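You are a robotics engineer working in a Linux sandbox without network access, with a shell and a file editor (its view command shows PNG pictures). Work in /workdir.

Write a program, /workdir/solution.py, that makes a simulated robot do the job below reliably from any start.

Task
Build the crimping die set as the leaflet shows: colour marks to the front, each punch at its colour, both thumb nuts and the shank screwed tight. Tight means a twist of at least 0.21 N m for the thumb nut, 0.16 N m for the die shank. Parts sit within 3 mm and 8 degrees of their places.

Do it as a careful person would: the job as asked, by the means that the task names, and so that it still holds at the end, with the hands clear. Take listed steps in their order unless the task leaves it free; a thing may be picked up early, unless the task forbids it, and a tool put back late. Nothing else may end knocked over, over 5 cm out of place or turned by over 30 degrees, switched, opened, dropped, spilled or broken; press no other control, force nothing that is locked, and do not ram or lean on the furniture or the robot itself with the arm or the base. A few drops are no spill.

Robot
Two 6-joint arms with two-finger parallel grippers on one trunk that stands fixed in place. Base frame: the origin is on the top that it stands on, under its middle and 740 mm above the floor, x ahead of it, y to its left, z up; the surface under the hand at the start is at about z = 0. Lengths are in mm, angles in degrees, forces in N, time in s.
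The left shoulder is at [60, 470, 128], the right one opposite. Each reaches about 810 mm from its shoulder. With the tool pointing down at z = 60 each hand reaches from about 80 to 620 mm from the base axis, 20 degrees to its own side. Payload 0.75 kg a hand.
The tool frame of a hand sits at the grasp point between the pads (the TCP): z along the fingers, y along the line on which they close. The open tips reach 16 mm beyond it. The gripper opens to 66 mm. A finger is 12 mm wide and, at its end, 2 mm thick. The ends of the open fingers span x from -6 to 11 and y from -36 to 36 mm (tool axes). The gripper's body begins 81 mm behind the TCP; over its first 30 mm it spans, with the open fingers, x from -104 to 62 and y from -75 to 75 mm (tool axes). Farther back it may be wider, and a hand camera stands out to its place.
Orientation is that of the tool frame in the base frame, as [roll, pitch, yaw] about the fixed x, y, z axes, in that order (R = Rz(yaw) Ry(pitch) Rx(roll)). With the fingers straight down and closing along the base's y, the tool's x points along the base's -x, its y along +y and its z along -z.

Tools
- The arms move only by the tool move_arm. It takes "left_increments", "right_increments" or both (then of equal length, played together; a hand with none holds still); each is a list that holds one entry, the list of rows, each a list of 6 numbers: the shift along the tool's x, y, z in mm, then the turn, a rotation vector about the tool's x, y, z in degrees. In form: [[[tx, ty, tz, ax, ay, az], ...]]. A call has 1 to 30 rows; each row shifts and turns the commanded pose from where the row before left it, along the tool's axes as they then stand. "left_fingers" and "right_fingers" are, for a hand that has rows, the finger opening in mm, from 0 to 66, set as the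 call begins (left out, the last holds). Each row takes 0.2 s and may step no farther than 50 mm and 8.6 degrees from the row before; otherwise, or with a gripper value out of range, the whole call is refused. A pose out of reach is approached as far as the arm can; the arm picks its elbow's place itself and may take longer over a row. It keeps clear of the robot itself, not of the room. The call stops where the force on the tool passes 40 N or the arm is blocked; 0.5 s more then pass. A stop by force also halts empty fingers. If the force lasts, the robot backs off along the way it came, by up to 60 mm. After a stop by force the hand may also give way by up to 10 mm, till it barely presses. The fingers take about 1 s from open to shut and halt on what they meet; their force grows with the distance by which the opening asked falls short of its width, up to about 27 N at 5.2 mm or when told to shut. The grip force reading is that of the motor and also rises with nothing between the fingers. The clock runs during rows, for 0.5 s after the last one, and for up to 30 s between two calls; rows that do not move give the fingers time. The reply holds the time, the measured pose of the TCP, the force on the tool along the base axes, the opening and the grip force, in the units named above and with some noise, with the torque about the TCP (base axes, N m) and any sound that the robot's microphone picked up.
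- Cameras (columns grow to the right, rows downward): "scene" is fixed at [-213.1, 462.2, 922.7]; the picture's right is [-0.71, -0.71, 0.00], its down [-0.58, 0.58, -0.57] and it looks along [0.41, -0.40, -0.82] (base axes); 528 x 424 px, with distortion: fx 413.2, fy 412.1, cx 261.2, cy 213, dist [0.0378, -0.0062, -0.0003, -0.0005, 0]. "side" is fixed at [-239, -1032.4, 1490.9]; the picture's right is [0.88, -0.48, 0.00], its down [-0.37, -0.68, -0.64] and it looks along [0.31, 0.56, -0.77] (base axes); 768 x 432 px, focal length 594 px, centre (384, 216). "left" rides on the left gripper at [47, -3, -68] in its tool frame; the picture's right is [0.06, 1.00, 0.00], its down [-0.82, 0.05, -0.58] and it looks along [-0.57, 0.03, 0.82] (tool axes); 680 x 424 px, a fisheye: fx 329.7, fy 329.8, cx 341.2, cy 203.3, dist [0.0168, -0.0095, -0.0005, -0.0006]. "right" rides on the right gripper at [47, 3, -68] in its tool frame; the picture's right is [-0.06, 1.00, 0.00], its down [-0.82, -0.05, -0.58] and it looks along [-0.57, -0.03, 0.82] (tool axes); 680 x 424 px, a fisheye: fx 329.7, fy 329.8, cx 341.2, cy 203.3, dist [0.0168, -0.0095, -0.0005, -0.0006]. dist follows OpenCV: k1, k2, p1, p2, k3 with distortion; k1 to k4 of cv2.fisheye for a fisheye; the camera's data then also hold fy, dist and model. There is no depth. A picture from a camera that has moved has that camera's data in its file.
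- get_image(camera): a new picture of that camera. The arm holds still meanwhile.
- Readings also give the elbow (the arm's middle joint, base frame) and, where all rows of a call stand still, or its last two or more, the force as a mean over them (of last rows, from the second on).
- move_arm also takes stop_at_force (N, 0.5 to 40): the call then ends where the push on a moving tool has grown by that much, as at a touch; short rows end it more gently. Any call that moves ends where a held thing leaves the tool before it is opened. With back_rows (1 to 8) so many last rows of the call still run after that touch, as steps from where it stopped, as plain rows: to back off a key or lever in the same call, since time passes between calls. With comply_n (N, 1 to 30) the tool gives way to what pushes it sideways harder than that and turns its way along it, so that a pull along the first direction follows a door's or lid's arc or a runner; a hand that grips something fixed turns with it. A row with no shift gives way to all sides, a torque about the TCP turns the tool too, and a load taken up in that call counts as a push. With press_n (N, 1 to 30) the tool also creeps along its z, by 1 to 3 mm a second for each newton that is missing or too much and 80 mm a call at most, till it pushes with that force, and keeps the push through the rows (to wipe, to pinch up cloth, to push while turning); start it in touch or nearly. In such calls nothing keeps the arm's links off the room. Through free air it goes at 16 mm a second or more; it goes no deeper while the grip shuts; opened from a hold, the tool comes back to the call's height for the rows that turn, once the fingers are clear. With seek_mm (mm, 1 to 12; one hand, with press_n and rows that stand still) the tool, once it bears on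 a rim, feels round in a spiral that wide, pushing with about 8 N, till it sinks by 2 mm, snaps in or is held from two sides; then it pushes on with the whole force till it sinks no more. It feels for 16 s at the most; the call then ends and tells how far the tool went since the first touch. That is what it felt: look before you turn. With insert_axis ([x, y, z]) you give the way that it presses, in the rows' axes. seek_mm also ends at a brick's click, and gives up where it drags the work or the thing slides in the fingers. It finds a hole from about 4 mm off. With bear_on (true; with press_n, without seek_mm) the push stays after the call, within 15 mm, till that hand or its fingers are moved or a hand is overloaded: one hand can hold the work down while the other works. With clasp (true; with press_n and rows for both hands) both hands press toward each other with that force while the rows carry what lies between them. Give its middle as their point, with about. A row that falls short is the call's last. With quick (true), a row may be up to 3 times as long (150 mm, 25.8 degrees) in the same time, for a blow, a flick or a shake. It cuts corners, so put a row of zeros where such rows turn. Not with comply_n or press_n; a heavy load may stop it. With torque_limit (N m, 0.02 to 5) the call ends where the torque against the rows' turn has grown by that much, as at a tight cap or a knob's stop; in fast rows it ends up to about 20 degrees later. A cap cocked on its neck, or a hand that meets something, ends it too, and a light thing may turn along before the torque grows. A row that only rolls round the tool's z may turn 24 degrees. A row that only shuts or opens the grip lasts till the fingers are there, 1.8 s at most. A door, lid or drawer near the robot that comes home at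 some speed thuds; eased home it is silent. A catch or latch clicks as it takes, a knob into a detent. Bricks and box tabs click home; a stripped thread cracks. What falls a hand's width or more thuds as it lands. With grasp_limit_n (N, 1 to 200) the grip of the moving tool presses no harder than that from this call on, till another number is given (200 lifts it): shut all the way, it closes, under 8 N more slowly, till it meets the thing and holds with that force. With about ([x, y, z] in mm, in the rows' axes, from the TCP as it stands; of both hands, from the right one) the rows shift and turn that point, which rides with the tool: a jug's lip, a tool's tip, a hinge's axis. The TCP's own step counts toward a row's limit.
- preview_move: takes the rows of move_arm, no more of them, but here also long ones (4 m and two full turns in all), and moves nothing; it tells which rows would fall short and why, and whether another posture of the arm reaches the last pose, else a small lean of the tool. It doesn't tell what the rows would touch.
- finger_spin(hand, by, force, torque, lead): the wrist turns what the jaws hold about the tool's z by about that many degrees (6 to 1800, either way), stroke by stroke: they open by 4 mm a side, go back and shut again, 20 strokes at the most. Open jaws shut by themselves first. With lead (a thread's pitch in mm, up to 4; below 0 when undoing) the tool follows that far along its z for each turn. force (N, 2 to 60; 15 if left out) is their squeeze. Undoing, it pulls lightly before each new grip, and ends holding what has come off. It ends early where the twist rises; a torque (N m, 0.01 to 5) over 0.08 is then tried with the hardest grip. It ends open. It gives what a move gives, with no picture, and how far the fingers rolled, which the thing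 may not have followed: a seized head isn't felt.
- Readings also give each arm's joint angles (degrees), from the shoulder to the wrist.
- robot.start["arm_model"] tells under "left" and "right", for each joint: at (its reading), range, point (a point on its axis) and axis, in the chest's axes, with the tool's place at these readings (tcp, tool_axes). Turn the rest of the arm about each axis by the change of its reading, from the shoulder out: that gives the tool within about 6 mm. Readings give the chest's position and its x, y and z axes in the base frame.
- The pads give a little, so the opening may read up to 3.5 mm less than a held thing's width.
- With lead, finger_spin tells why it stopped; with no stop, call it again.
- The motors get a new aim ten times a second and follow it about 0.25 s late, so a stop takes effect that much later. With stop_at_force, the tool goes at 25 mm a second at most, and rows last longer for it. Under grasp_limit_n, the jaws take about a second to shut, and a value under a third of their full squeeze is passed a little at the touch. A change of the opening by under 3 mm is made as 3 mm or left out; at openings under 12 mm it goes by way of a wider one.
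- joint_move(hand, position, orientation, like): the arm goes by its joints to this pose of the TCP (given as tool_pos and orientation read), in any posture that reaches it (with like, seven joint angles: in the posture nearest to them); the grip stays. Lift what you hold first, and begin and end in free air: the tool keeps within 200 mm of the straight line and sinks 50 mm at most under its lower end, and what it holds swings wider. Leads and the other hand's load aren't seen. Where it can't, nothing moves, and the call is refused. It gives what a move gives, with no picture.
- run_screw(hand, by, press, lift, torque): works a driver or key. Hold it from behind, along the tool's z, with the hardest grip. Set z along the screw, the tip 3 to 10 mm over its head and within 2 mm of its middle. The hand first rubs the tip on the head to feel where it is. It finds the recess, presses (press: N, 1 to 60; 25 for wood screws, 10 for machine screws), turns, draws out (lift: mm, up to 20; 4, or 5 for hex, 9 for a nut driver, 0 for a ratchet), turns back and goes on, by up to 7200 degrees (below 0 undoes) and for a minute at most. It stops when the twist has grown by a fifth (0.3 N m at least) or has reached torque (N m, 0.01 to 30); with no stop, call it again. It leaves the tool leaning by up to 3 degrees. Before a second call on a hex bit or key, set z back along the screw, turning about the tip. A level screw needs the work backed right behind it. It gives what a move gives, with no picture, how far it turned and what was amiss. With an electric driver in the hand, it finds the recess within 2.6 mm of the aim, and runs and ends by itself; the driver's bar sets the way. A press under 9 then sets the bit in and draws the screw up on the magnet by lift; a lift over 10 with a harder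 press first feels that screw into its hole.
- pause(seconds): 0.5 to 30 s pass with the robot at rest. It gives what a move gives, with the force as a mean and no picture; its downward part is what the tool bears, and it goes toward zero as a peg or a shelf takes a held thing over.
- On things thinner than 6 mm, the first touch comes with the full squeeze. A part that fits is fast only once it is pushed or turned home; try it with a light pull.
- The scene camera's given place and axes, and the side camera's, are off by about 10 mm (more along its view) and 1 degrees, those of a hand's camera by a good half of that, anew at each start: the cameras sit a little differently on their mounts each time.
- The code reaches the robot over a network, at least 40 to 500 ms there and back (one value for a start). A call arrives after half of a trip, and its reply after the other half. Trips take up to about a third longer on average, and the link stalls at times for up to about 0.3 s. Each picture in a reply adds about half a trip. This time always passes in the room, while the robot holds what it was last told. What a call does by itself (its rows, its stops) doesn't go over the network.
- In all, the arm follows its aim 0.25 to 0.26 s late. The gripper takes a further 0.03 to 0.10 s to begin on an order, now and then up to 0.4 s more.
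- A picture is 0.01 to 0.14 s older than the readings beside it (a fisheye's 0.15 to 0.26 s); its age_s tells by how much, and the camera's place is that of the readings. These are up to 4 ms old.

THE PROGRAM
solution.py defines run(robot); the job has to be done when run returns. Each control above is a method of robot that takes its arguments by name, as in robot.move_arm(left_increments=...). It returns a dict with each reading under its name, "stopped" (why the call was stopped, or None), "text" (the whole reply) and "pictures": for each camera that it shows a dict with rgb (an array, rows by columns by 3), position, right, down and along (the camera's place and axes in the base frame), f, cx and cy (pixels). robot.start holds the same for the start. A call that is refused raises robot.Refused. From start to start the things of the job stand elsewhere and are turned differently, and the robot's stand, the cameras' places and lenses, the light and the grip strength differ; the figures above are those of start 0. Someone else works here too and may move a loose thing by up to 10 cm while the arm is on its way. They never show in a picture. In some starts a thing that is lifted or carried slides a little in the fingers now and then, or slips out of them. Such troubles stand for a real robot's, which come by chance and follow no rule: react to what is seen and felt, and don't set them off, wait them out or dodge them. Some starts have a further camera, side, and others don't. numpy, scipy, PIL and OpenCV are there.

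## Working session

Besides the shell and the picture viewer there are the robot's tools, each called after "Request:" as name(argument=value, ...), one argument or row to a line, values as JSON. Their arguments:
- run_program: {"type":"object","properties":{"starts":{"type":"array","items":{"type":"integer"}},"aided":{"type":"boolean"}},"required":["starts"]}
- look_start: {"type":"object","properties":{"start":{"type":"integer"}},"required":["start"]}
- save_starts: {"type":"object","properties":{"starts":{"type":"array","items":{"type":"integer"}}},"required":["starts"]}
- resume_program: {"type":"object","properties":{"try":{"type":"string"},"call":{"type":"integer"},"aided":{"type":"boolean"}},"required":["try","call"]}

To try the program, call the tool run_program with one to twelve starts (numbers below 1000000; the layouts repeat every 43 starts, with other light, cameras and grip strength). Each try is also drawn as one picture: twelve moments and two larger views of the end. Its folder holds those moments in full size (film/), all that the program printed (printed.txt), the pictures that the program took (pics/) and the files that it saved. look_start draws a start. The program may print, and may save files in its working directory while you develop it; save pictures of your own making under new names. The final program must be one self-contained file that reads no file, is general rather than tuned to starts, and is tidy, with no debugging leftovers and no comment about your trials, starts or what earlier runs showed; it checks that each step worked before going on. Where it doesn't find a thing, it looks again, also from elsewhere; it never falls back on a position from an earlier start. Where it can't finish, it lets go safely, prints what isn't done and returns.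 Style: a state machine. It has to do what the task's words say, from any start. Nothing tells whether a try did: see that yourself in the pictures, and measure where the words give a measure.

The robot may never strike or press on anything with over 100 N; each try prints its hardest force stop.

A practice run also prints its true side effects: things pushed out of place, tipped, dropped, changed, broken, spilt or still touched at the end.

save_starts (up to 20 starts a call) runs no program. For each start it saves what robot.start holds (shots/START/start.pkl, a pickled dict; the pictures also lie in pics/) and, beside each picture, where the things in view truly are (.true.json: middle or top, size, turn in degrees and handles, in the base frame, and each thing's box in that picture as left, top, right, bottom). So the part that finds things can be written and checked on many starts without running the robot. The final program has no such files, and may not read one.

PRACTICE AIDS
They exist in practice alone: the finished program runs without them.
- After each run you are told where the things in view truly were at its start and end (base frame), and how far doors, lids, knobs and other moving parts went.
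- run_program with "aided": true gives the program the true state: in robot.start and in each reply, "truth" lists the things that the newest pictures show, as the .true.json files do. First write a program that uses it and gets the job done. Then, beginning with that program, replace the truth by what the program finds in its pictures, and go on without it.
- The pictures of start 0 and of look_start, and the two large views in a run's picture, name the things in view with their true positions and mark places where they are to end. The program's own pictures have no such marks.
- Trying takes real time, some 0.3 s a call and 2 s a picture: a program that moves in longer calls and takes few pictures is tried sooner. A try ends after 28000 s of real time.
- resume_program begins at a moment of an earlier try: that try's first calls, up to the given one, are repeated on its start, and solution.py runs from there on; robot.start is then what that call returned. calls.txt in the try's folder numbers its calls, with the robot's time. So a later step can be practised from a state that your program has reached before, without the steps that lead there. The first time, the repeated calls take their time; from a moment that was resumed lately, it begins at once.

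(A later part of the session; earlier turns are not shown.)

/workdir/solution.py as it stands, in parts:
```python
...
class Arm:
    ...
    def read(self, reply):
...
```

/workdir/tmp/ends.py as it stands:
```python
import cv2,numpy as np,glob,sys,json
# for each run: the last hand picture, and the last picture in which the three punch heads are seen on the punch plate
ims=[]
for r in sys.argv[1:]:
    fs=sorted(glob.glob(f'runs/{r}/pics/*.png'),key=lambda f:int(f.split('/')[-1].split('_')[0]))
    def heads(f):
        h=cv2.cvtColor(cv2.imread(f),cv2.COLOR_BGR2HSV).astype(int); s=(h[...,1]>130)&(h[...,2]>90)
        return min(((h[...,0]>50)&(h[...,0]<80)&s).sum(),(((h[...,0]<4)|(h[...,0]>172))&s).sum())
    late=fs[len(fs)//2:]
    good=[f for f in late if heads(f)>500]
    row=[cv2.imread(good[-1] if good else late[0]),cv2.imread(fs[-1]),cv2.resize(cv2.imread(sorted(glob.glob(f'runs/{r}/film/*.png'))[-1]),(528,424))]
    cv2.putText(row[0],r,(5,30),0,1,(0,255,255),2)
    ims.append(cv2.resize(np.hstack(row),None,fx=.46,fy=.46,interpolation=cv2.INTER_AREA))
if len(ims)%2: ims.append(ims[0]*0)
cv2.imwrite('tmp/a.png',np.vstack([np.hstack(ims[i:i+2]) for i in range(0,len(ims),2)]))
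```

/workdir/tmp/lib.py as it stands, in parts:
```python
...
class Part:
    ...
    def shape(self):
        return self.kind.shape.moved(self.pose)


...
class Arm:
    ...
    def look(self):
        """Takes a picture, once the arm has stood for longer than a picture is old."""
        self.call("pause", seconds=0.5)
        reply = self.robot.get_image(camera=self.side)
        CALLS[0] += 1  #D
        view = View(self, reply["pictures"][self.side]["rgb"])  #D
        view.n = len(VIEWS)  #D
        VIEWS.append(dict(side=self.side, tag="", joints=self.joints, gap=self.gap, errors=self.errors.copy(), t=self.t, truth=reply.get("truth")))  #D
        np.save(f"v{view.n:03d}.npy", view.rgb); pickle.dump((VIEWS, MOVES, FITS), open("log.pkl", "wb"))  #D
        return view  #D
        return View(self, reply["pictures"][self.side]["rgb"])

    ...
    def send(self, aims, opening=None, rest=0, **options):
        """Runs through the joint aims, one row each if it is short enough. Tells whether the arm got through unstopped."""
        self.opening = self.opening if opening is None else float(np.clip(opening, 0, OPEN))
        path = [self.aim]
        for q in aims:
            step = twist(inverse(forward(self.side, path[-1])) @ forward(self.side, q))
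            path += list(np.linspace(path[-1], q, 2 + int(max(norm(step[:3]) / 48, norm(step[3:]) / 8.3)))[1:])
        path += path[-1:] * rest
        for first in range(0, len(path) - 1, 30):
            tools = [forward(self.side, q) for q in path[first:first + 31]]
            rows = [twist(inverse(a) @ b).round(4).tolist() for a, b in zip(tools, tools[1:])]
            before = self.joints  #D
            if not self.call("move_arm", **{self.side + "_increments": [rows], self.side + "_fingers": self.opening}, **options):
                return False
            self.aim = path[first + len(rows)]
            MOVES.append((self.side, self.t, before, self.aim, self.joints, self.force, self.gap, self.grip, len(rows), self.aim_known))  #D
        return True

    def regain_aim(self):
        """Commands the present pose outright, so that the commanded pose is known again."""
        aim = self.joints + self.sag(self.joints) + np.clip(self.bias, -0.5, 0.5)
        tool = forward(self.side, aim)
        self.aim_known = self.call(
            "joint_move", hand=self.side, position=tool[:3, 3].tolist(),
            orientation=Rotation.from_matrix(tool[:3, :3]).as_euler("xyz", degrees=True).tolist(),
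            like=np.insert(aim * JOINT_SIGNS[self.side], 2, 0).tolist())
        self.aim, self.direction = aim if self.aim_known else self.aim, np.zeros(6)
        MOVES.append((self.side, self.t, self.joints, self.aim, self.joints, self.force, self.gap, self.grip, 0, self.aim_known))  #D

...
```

View /workdir/tmp/a.png

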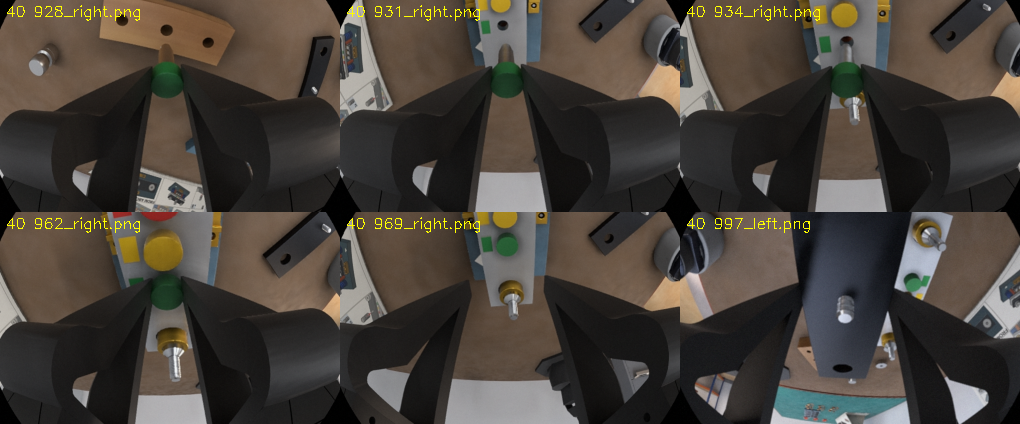

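View /workdir/runs/071_start41/film.png

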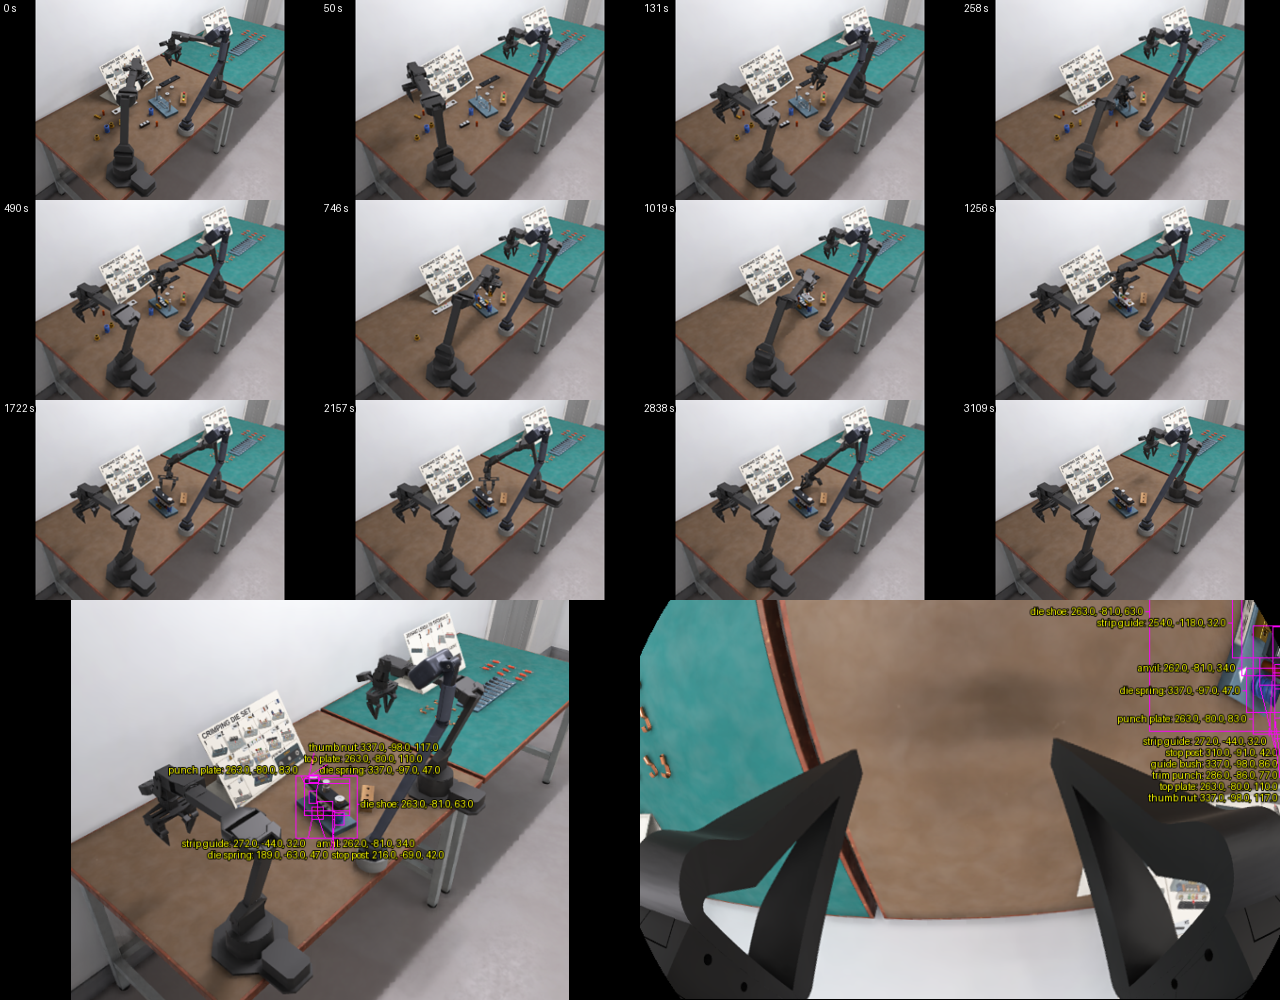

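Request:
run_program(
  starts=[62,63,64,65,66,76],
)

```text
start 62: the program ran to its end; ended at 2155 s after 1414 calls; force stops 0; side effects: none; picture: runs/072_start62/film.png
truly, at the start (base frame, mm): die shoe middle [181.0, -90.0, 63.0], turned -157.0 degrees; anvil middle [209.0, 192.0, 12.0], turned 123.0 degrees; strip guide middle [277.0, 371.0, 10.0], turned -126.0 degrees; stop post middle [505.0, 326.0, 20.0], turned 109.0 degrees; die spring middle [320.0, 55.0, 25.0], turned 143.0 degrees; guide bush middle [312.0, 229.0, 14.0], turned -85.0 degrees; strip guide middle [371.0, -33.0, 10.0], turned 9.0 degrees; stop post middle [126.0, 27.0, 20.0], turned -180.0 degrees; die spring middle [379.0, 403.0, 25.0], turned 24.0 degrees; guide bush middle [95.0, 166.0, 14.0], turned -86.0 degrees; punch plate middle [405.0, 167.0, 6.0], turned 100.0 degrees; wire punch middle [183.0, -318.0, 26.0], turned -97.0 degrees; sleeve punch middle [192.0, -235.0, 26.0], turned -97.0 degrees; trim punch middle [188.0, -276.0, 26.0], turned -97.0 degrees; top plate middle [396.0, -187.0, 11.0], turned 93.0 degrees; thumb nut middle [318.0, -238.0, 8.0], turned -93.0 degrees
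truly, at the end (base frame, mm): die shoe middle [182.0, -90.0, 63.0], turned -157.0 degrees; anvil middle [181.0, -90.0, 34.0], turned 23.0 degrees; strip guide middle [167.0, -56.0, 32.0], turned 23.0 degrees; stop post middle [226.0, -71.0, 42.0], turned 158.0 degrees; die spring middle [112.0, -120.0, 47.0], turned 157.0 degrees; guide bush middle [252.0, -60.0, 86.0], turned -112.0 degrees; strip guide middle [197.0, -125.0, 32.0], turned 23.0 degrees; stop post middle [138.0, -109.0, 42.0], turned 126.0 degrees; die spring middle [252.0, -61.0, 47.0], turned -68.0 degrees; guide bush middle [112.0, -120.0, 86.0], turned -67.0 degrees; punch plate middle [182.0, -91.0, 83.0], turned -157.0 degrees; wire punch middle [204.0, -82.0, 77.0], turned -87.0 degrees; sleeve punch middle [182.0, -90.0, 77.0], turned -132.0 degrees; trim punch middle [160.0, -100.0, 77.0], turned -131.0 degrees; top plate middle [181.0, -91.0, 110.0], turned 23.0 degrees; thumb nut middle [251.0, -60.0, 117.0], turned -93.0 degrees
The die set is built.

start 63: the program ran to its end; ended at 1883 s after 1394 calls; force stops 0; side effects: none; picture: runs/072_start63/film.png
truly, at the start (base frame, mm): die shoe middle [184.0, -148.0, 63.0], turned 123.0 degrees; anvil middle [133.0, 51.0, 12.0], turned 29.0 degrees; strip guide middle [521.0, 189.0, 10.0], turned 118.0 degrees; stop post middle [199.0, 70.0, 20.0], turned -25.0 degrees; die spring middle [322.0, -94.0, 25.0], turned -164.0 degrees; guide bush middle [75.0, 117.0, 14.0], turned -85.0 degrees; strip guide middle [223.0, 327.0, 10.0], turned 105.0 degrees; stop post middle [149.0, 223.0, 20.0], turned 117.0 degrees; die spring middle [239.0, 51.0, 25.0], turned -89.0 degrees; guide bush middle [250.0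, 136.0, 14.0], turned -171.0 degrees; punch plate middle [310.0, 95.0, 6.0], turned -89.0 degrees; wire punch middle [228.0, -432.0, 26.0], turned -62.0 degrees; sleeve punch middle [188.0, -358.0, 26.0], turned -62.0 degrees; trim punch middle [208.0, -395.0, 26.0], turned -62.0 degrees; top plate middle [411.0, -217.0, 11.0], turned -80.0 degrees; thumb nut middle [302.0, -326.0, 8.0], turned -110.0 degrees
truly, at the end (base frame, mm): die shoe middle [184.0, -148.0, 63.0], turned 123.0 degrees; anvil middle [184.0, -148.0, 34.0], turned 123.0 degrees; strip guide middle [152.0, -169.0, 32.0], turned 123.0 degrees; stop post middle [158.0, -107.0, 42.0], turned -39.0 degrees; die spring middle [226.0, -212.0, 47.0], turned -132.0 degrees; guide bush middle [225.0, -212.0, 86.0], turned -13.0 degrees; strip guide middle [216.0, -128.0, 32.0], turned 123.0 degrees; stop post middle [210.0, -188.0, 42.0], turned -14.0 degrees; die spring middle [144.0, -84.0, 47.0], turned -73.0 degrees; guide bush middle [143.0, -84.0, 86.0], turned 155.0 degrees; punch plate middle [183.0, -148.0, 83.0], turned 122.0 degrees; wire punch middle [196.0, -168.0, 77.0], turned 37.0 degrees; sleeve punch middle [182.0, -148.0, 77.0], turned 23.0 degrees; trim punch middle [170.0, -127.0, 77.0], turned 44.0 degrees; top plate middle [184.0, -149.0, 110.0], turned -58.0 degrees; thumb nut middle [143.0, -84.0, 117.0], turned -74.0 degrees
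The die set is built.

start 64: the program ran to its end; ended at 2511 s after 1470 calls; force stops 0; side effects: none; picture: runs/072_start64/film.png
truly, at the start (base frame, mm): die shoe middle [307.0, -45.0, 63.0], turned -98.0 degrees; anvil middle [144.0, 57.0, 12.0], turned 150.0 degrees; strip guide middle [438.0, 319.0, 10.0], turned -25.0 degrees; stop post middle [305.0, 420.0, 20.0], turned -36.0 degrees; die spring middle [375.0, 123.0, 25.0], turned -167.0 degrees; guide bush middle [515.0, 345.0, 14.0], turned -36.0 degrees; strip guide middle [202.0, 357.0, 10.0], turned 59.0 degrees; stop post middle [263.0, 165.0, 20.0], turned -117.0 degrees; die spring middle [174.0, 261.0, 25.0], turned 22.0 degrees; guide bush middle [210.0, 192.0, 14.0], turned -171.0 degrees; punch plate middle [474.0, 148.0, 6.0], turned 91.0 degrees; wire punch middle [159.0, -280.0, 26.0], turned -55.0 degrees; sleeve punch middle [110.0, -211.0, 26.0], turned -55.0 degrees; trim punch middle [134.0, -246.0, 26.0], turned -55.0 degrees; top plate middle [436.0, -196.0, 11.0], turned -87.0 degrees; thumb nut middle [309.0, -273.0, 8.0], turned 109.0 degrees
truly, at the end (base frame, mm): die shoe middle [307.0, -45.0, 63.0], turned -99.0 degrees; anvil middle [307.0, -45.0, 34.0], turned 82.0 degrees; strip guide middle [270.0, -39.0, 32.0], turned -99.0 degrees; stop post middle [315.0, 2.0, 42.0], turned 60.0 degrees; die spring middle [319.0, 31.0, 47.0], turned 137.0 degrees; guide bush middle [296.0, -120.0, 86.0], turned -109.0 degrees; strip guide middle [345.0, -51.0, 32.0], turned -99.0 degrees; stop post middle [300.0, -92.0, 42.0], turned -172.0 degrees; die spring middle [296.0, -120.0, 47.0], turned 35.0 degrees; guide bush middle [319.0,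 30.0, 86.0], turned -165.0 degrees; punch plate middle [307.0, -45.0, 83.0], turned -99.0 degrees; wire punch middle [311.0, -21.0, 77.0], turned -66.0 degrees; sleeve punch middle [307.0, -45.0, 77.0], turned -50.0 degrees; trim punch middle [303.0, -70.0, 77.0], turned -49.0 degrees; top plate middle [307.0, -45.0, 110.0], turned -98.0 degrees; thumb nut middle [296.0, -120.0, 117.0], turned 121.0 degrees
approach: the strip guide is not where it was
The die set is built.

start 65: the program ran to its end; ended at 2103 s after 1527 calls; force stops 0; side effects: none; picture: runs/072_start65/film.png
truly, at the start (base frame, mm): die shoe middle [280.0, -40.0, 63.0], turned -91.0 degrees; anvil middle [128.0, 150.0, 12.0], turned -63.0 degrees; strip guide middle [119.0, 42.0, 10.0], turned 173.0 degrees; stop post middle [260.0, 177.0, 20.0], turned -100.0 degrees; die spring middle [283.0, 330.0, 25.0], turned -58.0 degrees; guide bush middle [148.0, 267.0, 14.0], turned -26.0 degrees; strip guide middle [445.0, 343.0, 10.0], turned 107.0 degrees; stop post middle [369.0, 220.0, 20.0], turned 122.0 degrees; die spring middle [375.0, 403.0, 25.0], turned -26.0 degrees; guide bush middle [181.0, 334.0, 14.0], turned -1.0 degrees; punch plate middle [430.0, 73.0, 6.0], turned 89.0 degrees; wire punch middle [146.0, -274.0, 26.0], turned -104.0 degrees; sleeve punch middle [166.0, -192.0, 26.0], turned -104.0 degrees; trim punch middle [156.0, -233.0, 26.0], turned -104.0 degrees; top plate middle [435.0, -233.0, 11.0], turned -81.0 degrees; thumb nut middle [297.0, -200.0, 8.0], turned -114.0 degrees
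truly, at the end (base frame, mm): die shoe middle [280.0, -41.0, 63.0], turned -91.0 degrees; anvil middle [280.0, -40.0, 34.0], turned -91.0 degrees; strip guide middle [317.0, -41.0, 32.0], turned -91.0 degrees; stop post middle [281.0, 7.0, 42.0], turned 42.0 degrees; die spring middle [282.0, 35.0, 47.0], turned -121.0 degrees; guide bush middle [281.0, 35.0, 86.0], turned -1.0 degrees; strip guide middle [242.0, -40.0, 32.0], turned 89.0 degrees; stop post middle [279.0, -88.0, 42.0], turned 59.0 degrees; die spring middle [278.0, -117.0, 47.0], turned -107.0 degrees; guide bush middle [279.0, -117.0, 86.0], turned -136.0 degrees; punch plate middle [280.0, -41.0, 83.0], turned -91.0 degrees; wire punch middle [281.0, -17.0, 77.0], turned -93.0 degrees; sleeve punch middle [280.0, -41.0, 77.0], turned -97.0 degrees; trim punch middle [280.0, -65.0, 77.0], turned -91.0 degrees; top plate middle [280.0, -41.0, 110.0], turned -91.0 degrees; thumb nut middle [281.0, 35.0, 117.0], turned -16.0 degrees
run_down: the fingers do not get around the thumb nut
The die set is built.

start 66: the program ran to its end; ended at 2051 s after 1453 calls; force stops 0; side effects: none; picture: runs/072_start66/film.png
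truly, at the start (base frame, mm): die shoe middle [255.0, -45.0, 63.0], turned -87.0 degrees; anvil middle [317.0, 305.0, 12.0], turned 92.0 degrees; strip guide middle [9.0, 292.0, 10.0], turned -70.0 degrees; stop post middle [341.0, 85.0, 20.0], turned 87.0 degrees; die spring middle [381.0, 220.0, 25.0], turned -86.0 degrees; guide bush middle [496.0, 275.0, 14.0], turned -114.0 degrees; strip guide middle [225.0, 111.0, 10.0], turned 44.0 degrees; stop post middle [131.0, 187.0, 20.0], turned 167.0 degrees; die spring middle [99.0, 226.0, 25.0], turned -89.0 degrees; guide bush middle [53.0, 137.0, 14.0], turned -30.0 degrees; punch plate middle [398.0, 70.0, 6.0], turned -90.0 degrees; wire punch middle [174.0, -279.0, 26.0], turned -61.0 degrees; sleeve punch middle [133.0, -206.0, 26.0], turned -61.0 degrees; trim punch middle [153.0, -242.0, 26.0], turned -61.0 degrees; top plate middle [382.0, -173.0, 11.0], turned -90.0 degrees; thumb nut middle [247.0, -199.0, 8.0], turned -122.0 degrees
truly, at the end (base frame, mm): die shoe middle [255.0, -46.0, 63.0], turned -87.0 degrees; anvil middle [255.0, -46.0, 34.0], turned 92.0 degrees; strip guide middle [218.0, -48.0, 32.0], turned -87.0 degrees; stop post middle [258.0, -93.0, 42.0], turned 57.0 degrees; die spring middle [260.0, -122.0, 47.0], turned -86.0 degrees; guide bush middle [252.0, 30.0, 86.0], turned -177.0 degrees; strip guide middle [294.0, -43.0, 32.0], turned 93.0 degrees; stop post middle [253.0, 2.0, 42.0], turned -25.0 degrees; die spring middle [252.0, 30.0, 47.0], turned -101.0 degrees; guide bush middle [259.0, -122.0, 86.0], turned -132.0 degrees; punch plate middle [255.0, -46.0, 83.0], turned -87.0 degrees; wire punch middle [254.0, -22.0, 77.0], turned -72.0 degrees; sleeve punch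 middle [255.0, -46.0, 77.0], turned -42.0 degrees; trim punch middle [257.0, -70.0, 77.0], turned -43.0 degrees; top plate middle [255.0, -46.0, 110.0], turned -87.0 degrees; thumb nut middle [252.0, 30.0, 117.0], turned -52.0 degrees
approach: the punch plate is not where it was
The die set is built.

start 76: the program ran to its end; ended at 2034 s after 1517 calls; force stops 0; side effects: none; picture: runs/072_start76/film.png
truly, at the start (base frame, mm): die shoe middle [338.0, 16.0, 63.0], turned -86.0 degrees; anvil middle [589.0, 297.0, 12.0], turned -3.0 degrees; strip guide middle [354.0, 308.0, 10.0], turned -25.0 degrees; stop post middle [302.0, 367.0, 20.0], turned 17.0 degrees; die spring middle [174.0, 217.0, 25.0], turned -65.0 degrees; guide bush middle [199.0, 410.0, 14.0], turned 165.0 degrees; strip guide middle [230.0, 24.0, 10.0], turned 37.0 degrees; stop post middle [404.0, 233.0, 20.0], turned 94.0 degrees; die spring middle [356.0, 217.0, 25.0], turned 45.0 degrees; guide bush middle [257.0, 231.0, 14.0], turned -40.0 degrees; punch plate middle [481.0, 125.0, 6.0], turned -92.0 degrees; wire punch middle [213.0, -170.0, 26.0], turned -92.0 degrees; sleeve punch middle [215.0, -87.0, 26.0], turned -92.0 degrees; trim punch middle [214.0, -129.0, 26.0], turned -92.0 degrees; top plate middle [449.0, -108.0, 11.0], turned -89.0 degrees; thumb nut middle [388.0, -228.0, 8.0], turned 146.0 degrees
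truly, at the end (base frame, mm): die shoe middle [339.0, 16.0, 63.0], turned -86.0 degrees; anvil middle [339.0, 15.0, 34.0], turned -86.0 degrees; strip guide middle [301.0, 13.0, 32.0], turned -86.0 degrees; stop post middle [343.0, -32.0, 42.0], turned -41.0 degrees; die spring middle [344.0, -61.0, 47.0], turned -71.0 degrees; guide bush middle [345.0, -60.0, 86.0], turned -87.0 degrees; strip guide middle [377.0, 18.0, 32.0], turned 94.0 degrees; stop post middle [335.0, 63.0, 42.0], turned -176.0 degrees; die spring middle [334.0, 92.0, 47.0], turned 5.0 degrees; guide bush middle [333.0, 91.0, 86.0], turned -47.0 degrees; punch plate middle [338.0, 15.0, 83.0], turned -86.0 degrees; wire punch middle [337.0, 39.0, 77.0], turned -89.0 degrees; sleeve punch middle [338.0, 15.0, 77.0], turned -59.0 degrees; trim punch middle [340.0, -9.0, 77.0], turned -58.0 degrees; top plate middle [339.0, 15.0, 110.0], turned -86.0 degrees; thumb nut middle [344.0, -60.0, 117.0], turned 130.0 degrees
grasp: the fingers did not close on the spring
The die set is built.
```

```bash
cd /workdir && md5sum solution.py tmp/final_071.py && python tmp/ends.py 072_start{62,63,64,65,66,76}
```

```text
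5a9ab680aeb263d7dcecc90119b28444  solution.py
5a9ab680aeb263d7dcecc90119b28444  tmp/final_071.py
```

View /workdir/tmp/a.png

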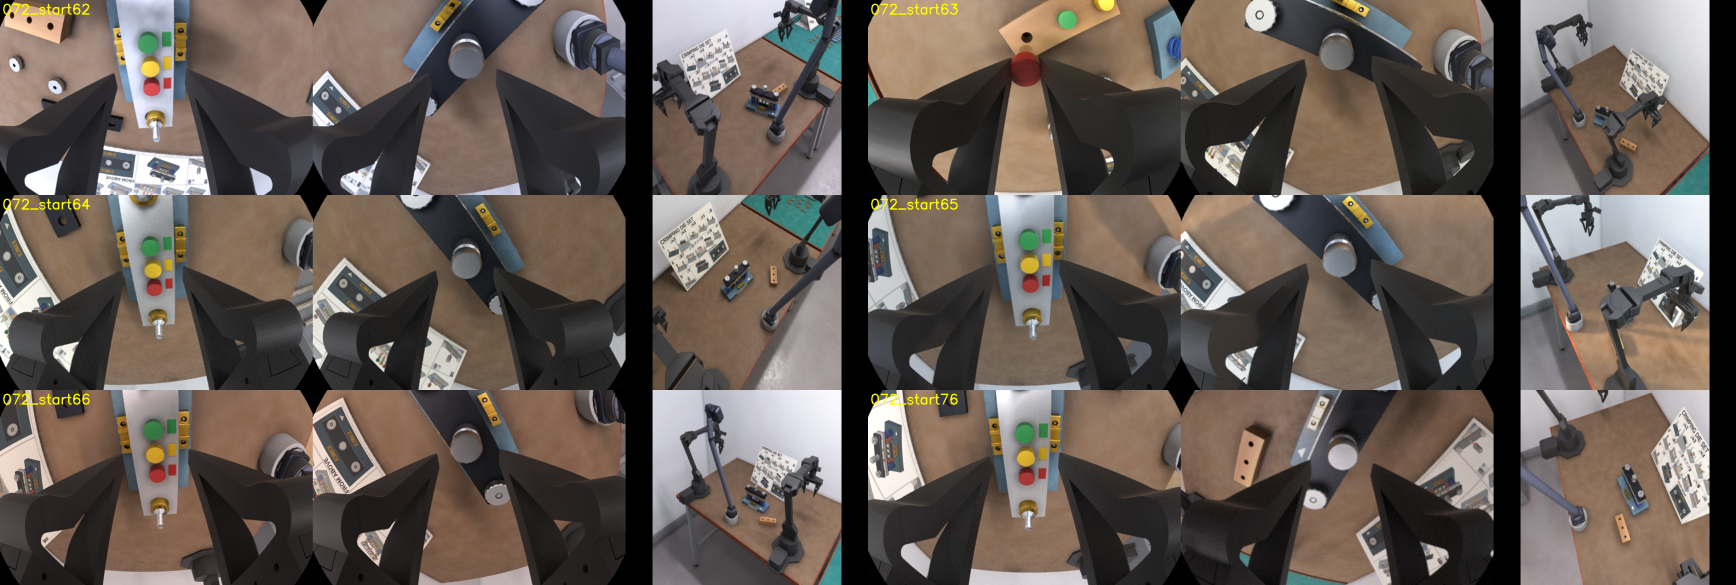

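```bash
cd /workdir && python - <<'E'
import cv2,numpy as np,glob
rows=[]
for r in ('071_start41','071_start40','072_start76'):
    C=[l.split() for l in open(f'runs/{r}/calls.txt') if l[0].isdigit()]
    fs=sorted(glob.glob(f'runs/{r}/pics/*.png'),key=lambda f:int(f.split('/')[-1].split('_')[0]))
    fs=[f for f in fs if not f.split('/')[-1].startswith('000')]
    gi=[i for i,c in enumerate(C) if c[3]=='get_image']; assert len(gi)==len(fs)
    for i,c in enumerate(C):
        if c[3]=='joint_move' and C[i-1][3]=='move_arm' and C[i+1][3]=='move_arm':
            k=np.searchsorted(gi,i)
            if k==0 or k>=len(fs)-1: continue
            row=[cv2.resize(cv2.imread(fs[j])[:330,100:580],None,fx=.42,fy=.42,interpolation=cv2.INTER_AREA) for j in (k-2,k-1,k,k+1)]
            cv2.putText(row[0],f'{r[-2:]} t={c[1]}',(3,14),0,.5,(0,255,255),1); rows.append(np.hstack(row)); print(r,c[:2],end='; ')
if len(rows)%2: rows.append(rows[0]*0)
rows=rows[:20]
cv2.imwrite('tmp/a.png',np.vstack([np.hstack([rows[i],np.full((rows[i].shape[0],10,3),255,np.uint8),rows[i+1]]) for i in range(0,len(rows),2)]))
E
```

```text
071_start41 ['566', '817.2']; 071_start41 ['1143', '1695.3']; 071_start41 ['1185', '1762.6']; 071_start41 ['1269', '1952.3']; 071_start40 ['484', '596.9']; 071_start40 ['621', '740.0']; 072_start76 ['465', '570.6']; 
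```

View /workdir/tmp/a.png

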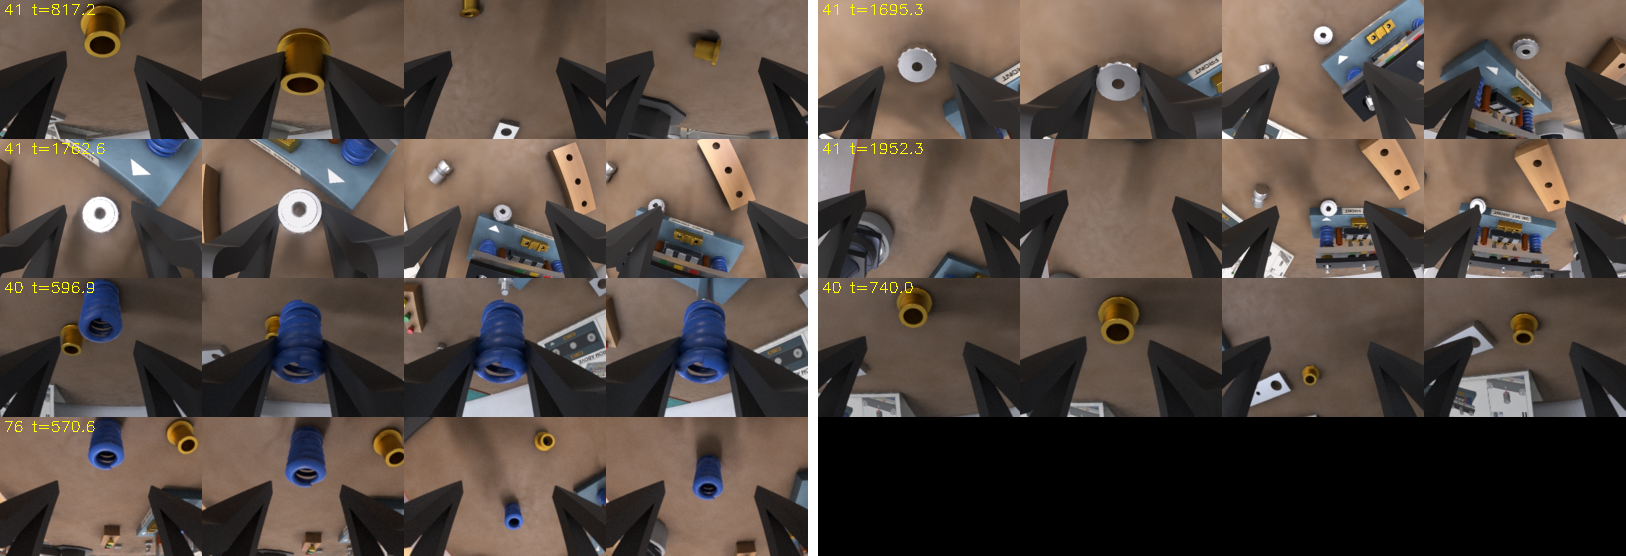

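```bash
cd /workdir && md5sum solution.py tmp/final_071.py && wc -l solution.py && python3 -c "import ast;ast.parse(open('solution.py').read());print('parses')" && grep -nE "open\(|pickle|imread|imwrite|np\.load|np\.save|truth|^import|^from" solution.py
```

```text
5a9ab680aeb263d7dcecc90119b28444  solution.py
5a9ab680aeb263d7dcecc90119b28444  tmp/final_071.py
2635 solution.py
parses
7:from copy import copy
8:from dataclasses import dataclass, field
9:from functools import cache, cached_property
10:from itertools import combinations, product
12:import cv2
13:import numpy as np
14:from scipy.ndimage import gaussian_filter
15:from scipy.optimize import least_squares
16:from scipy.spatial import ConvexHull
17:from scipy.spatial.transform import Rotation
```

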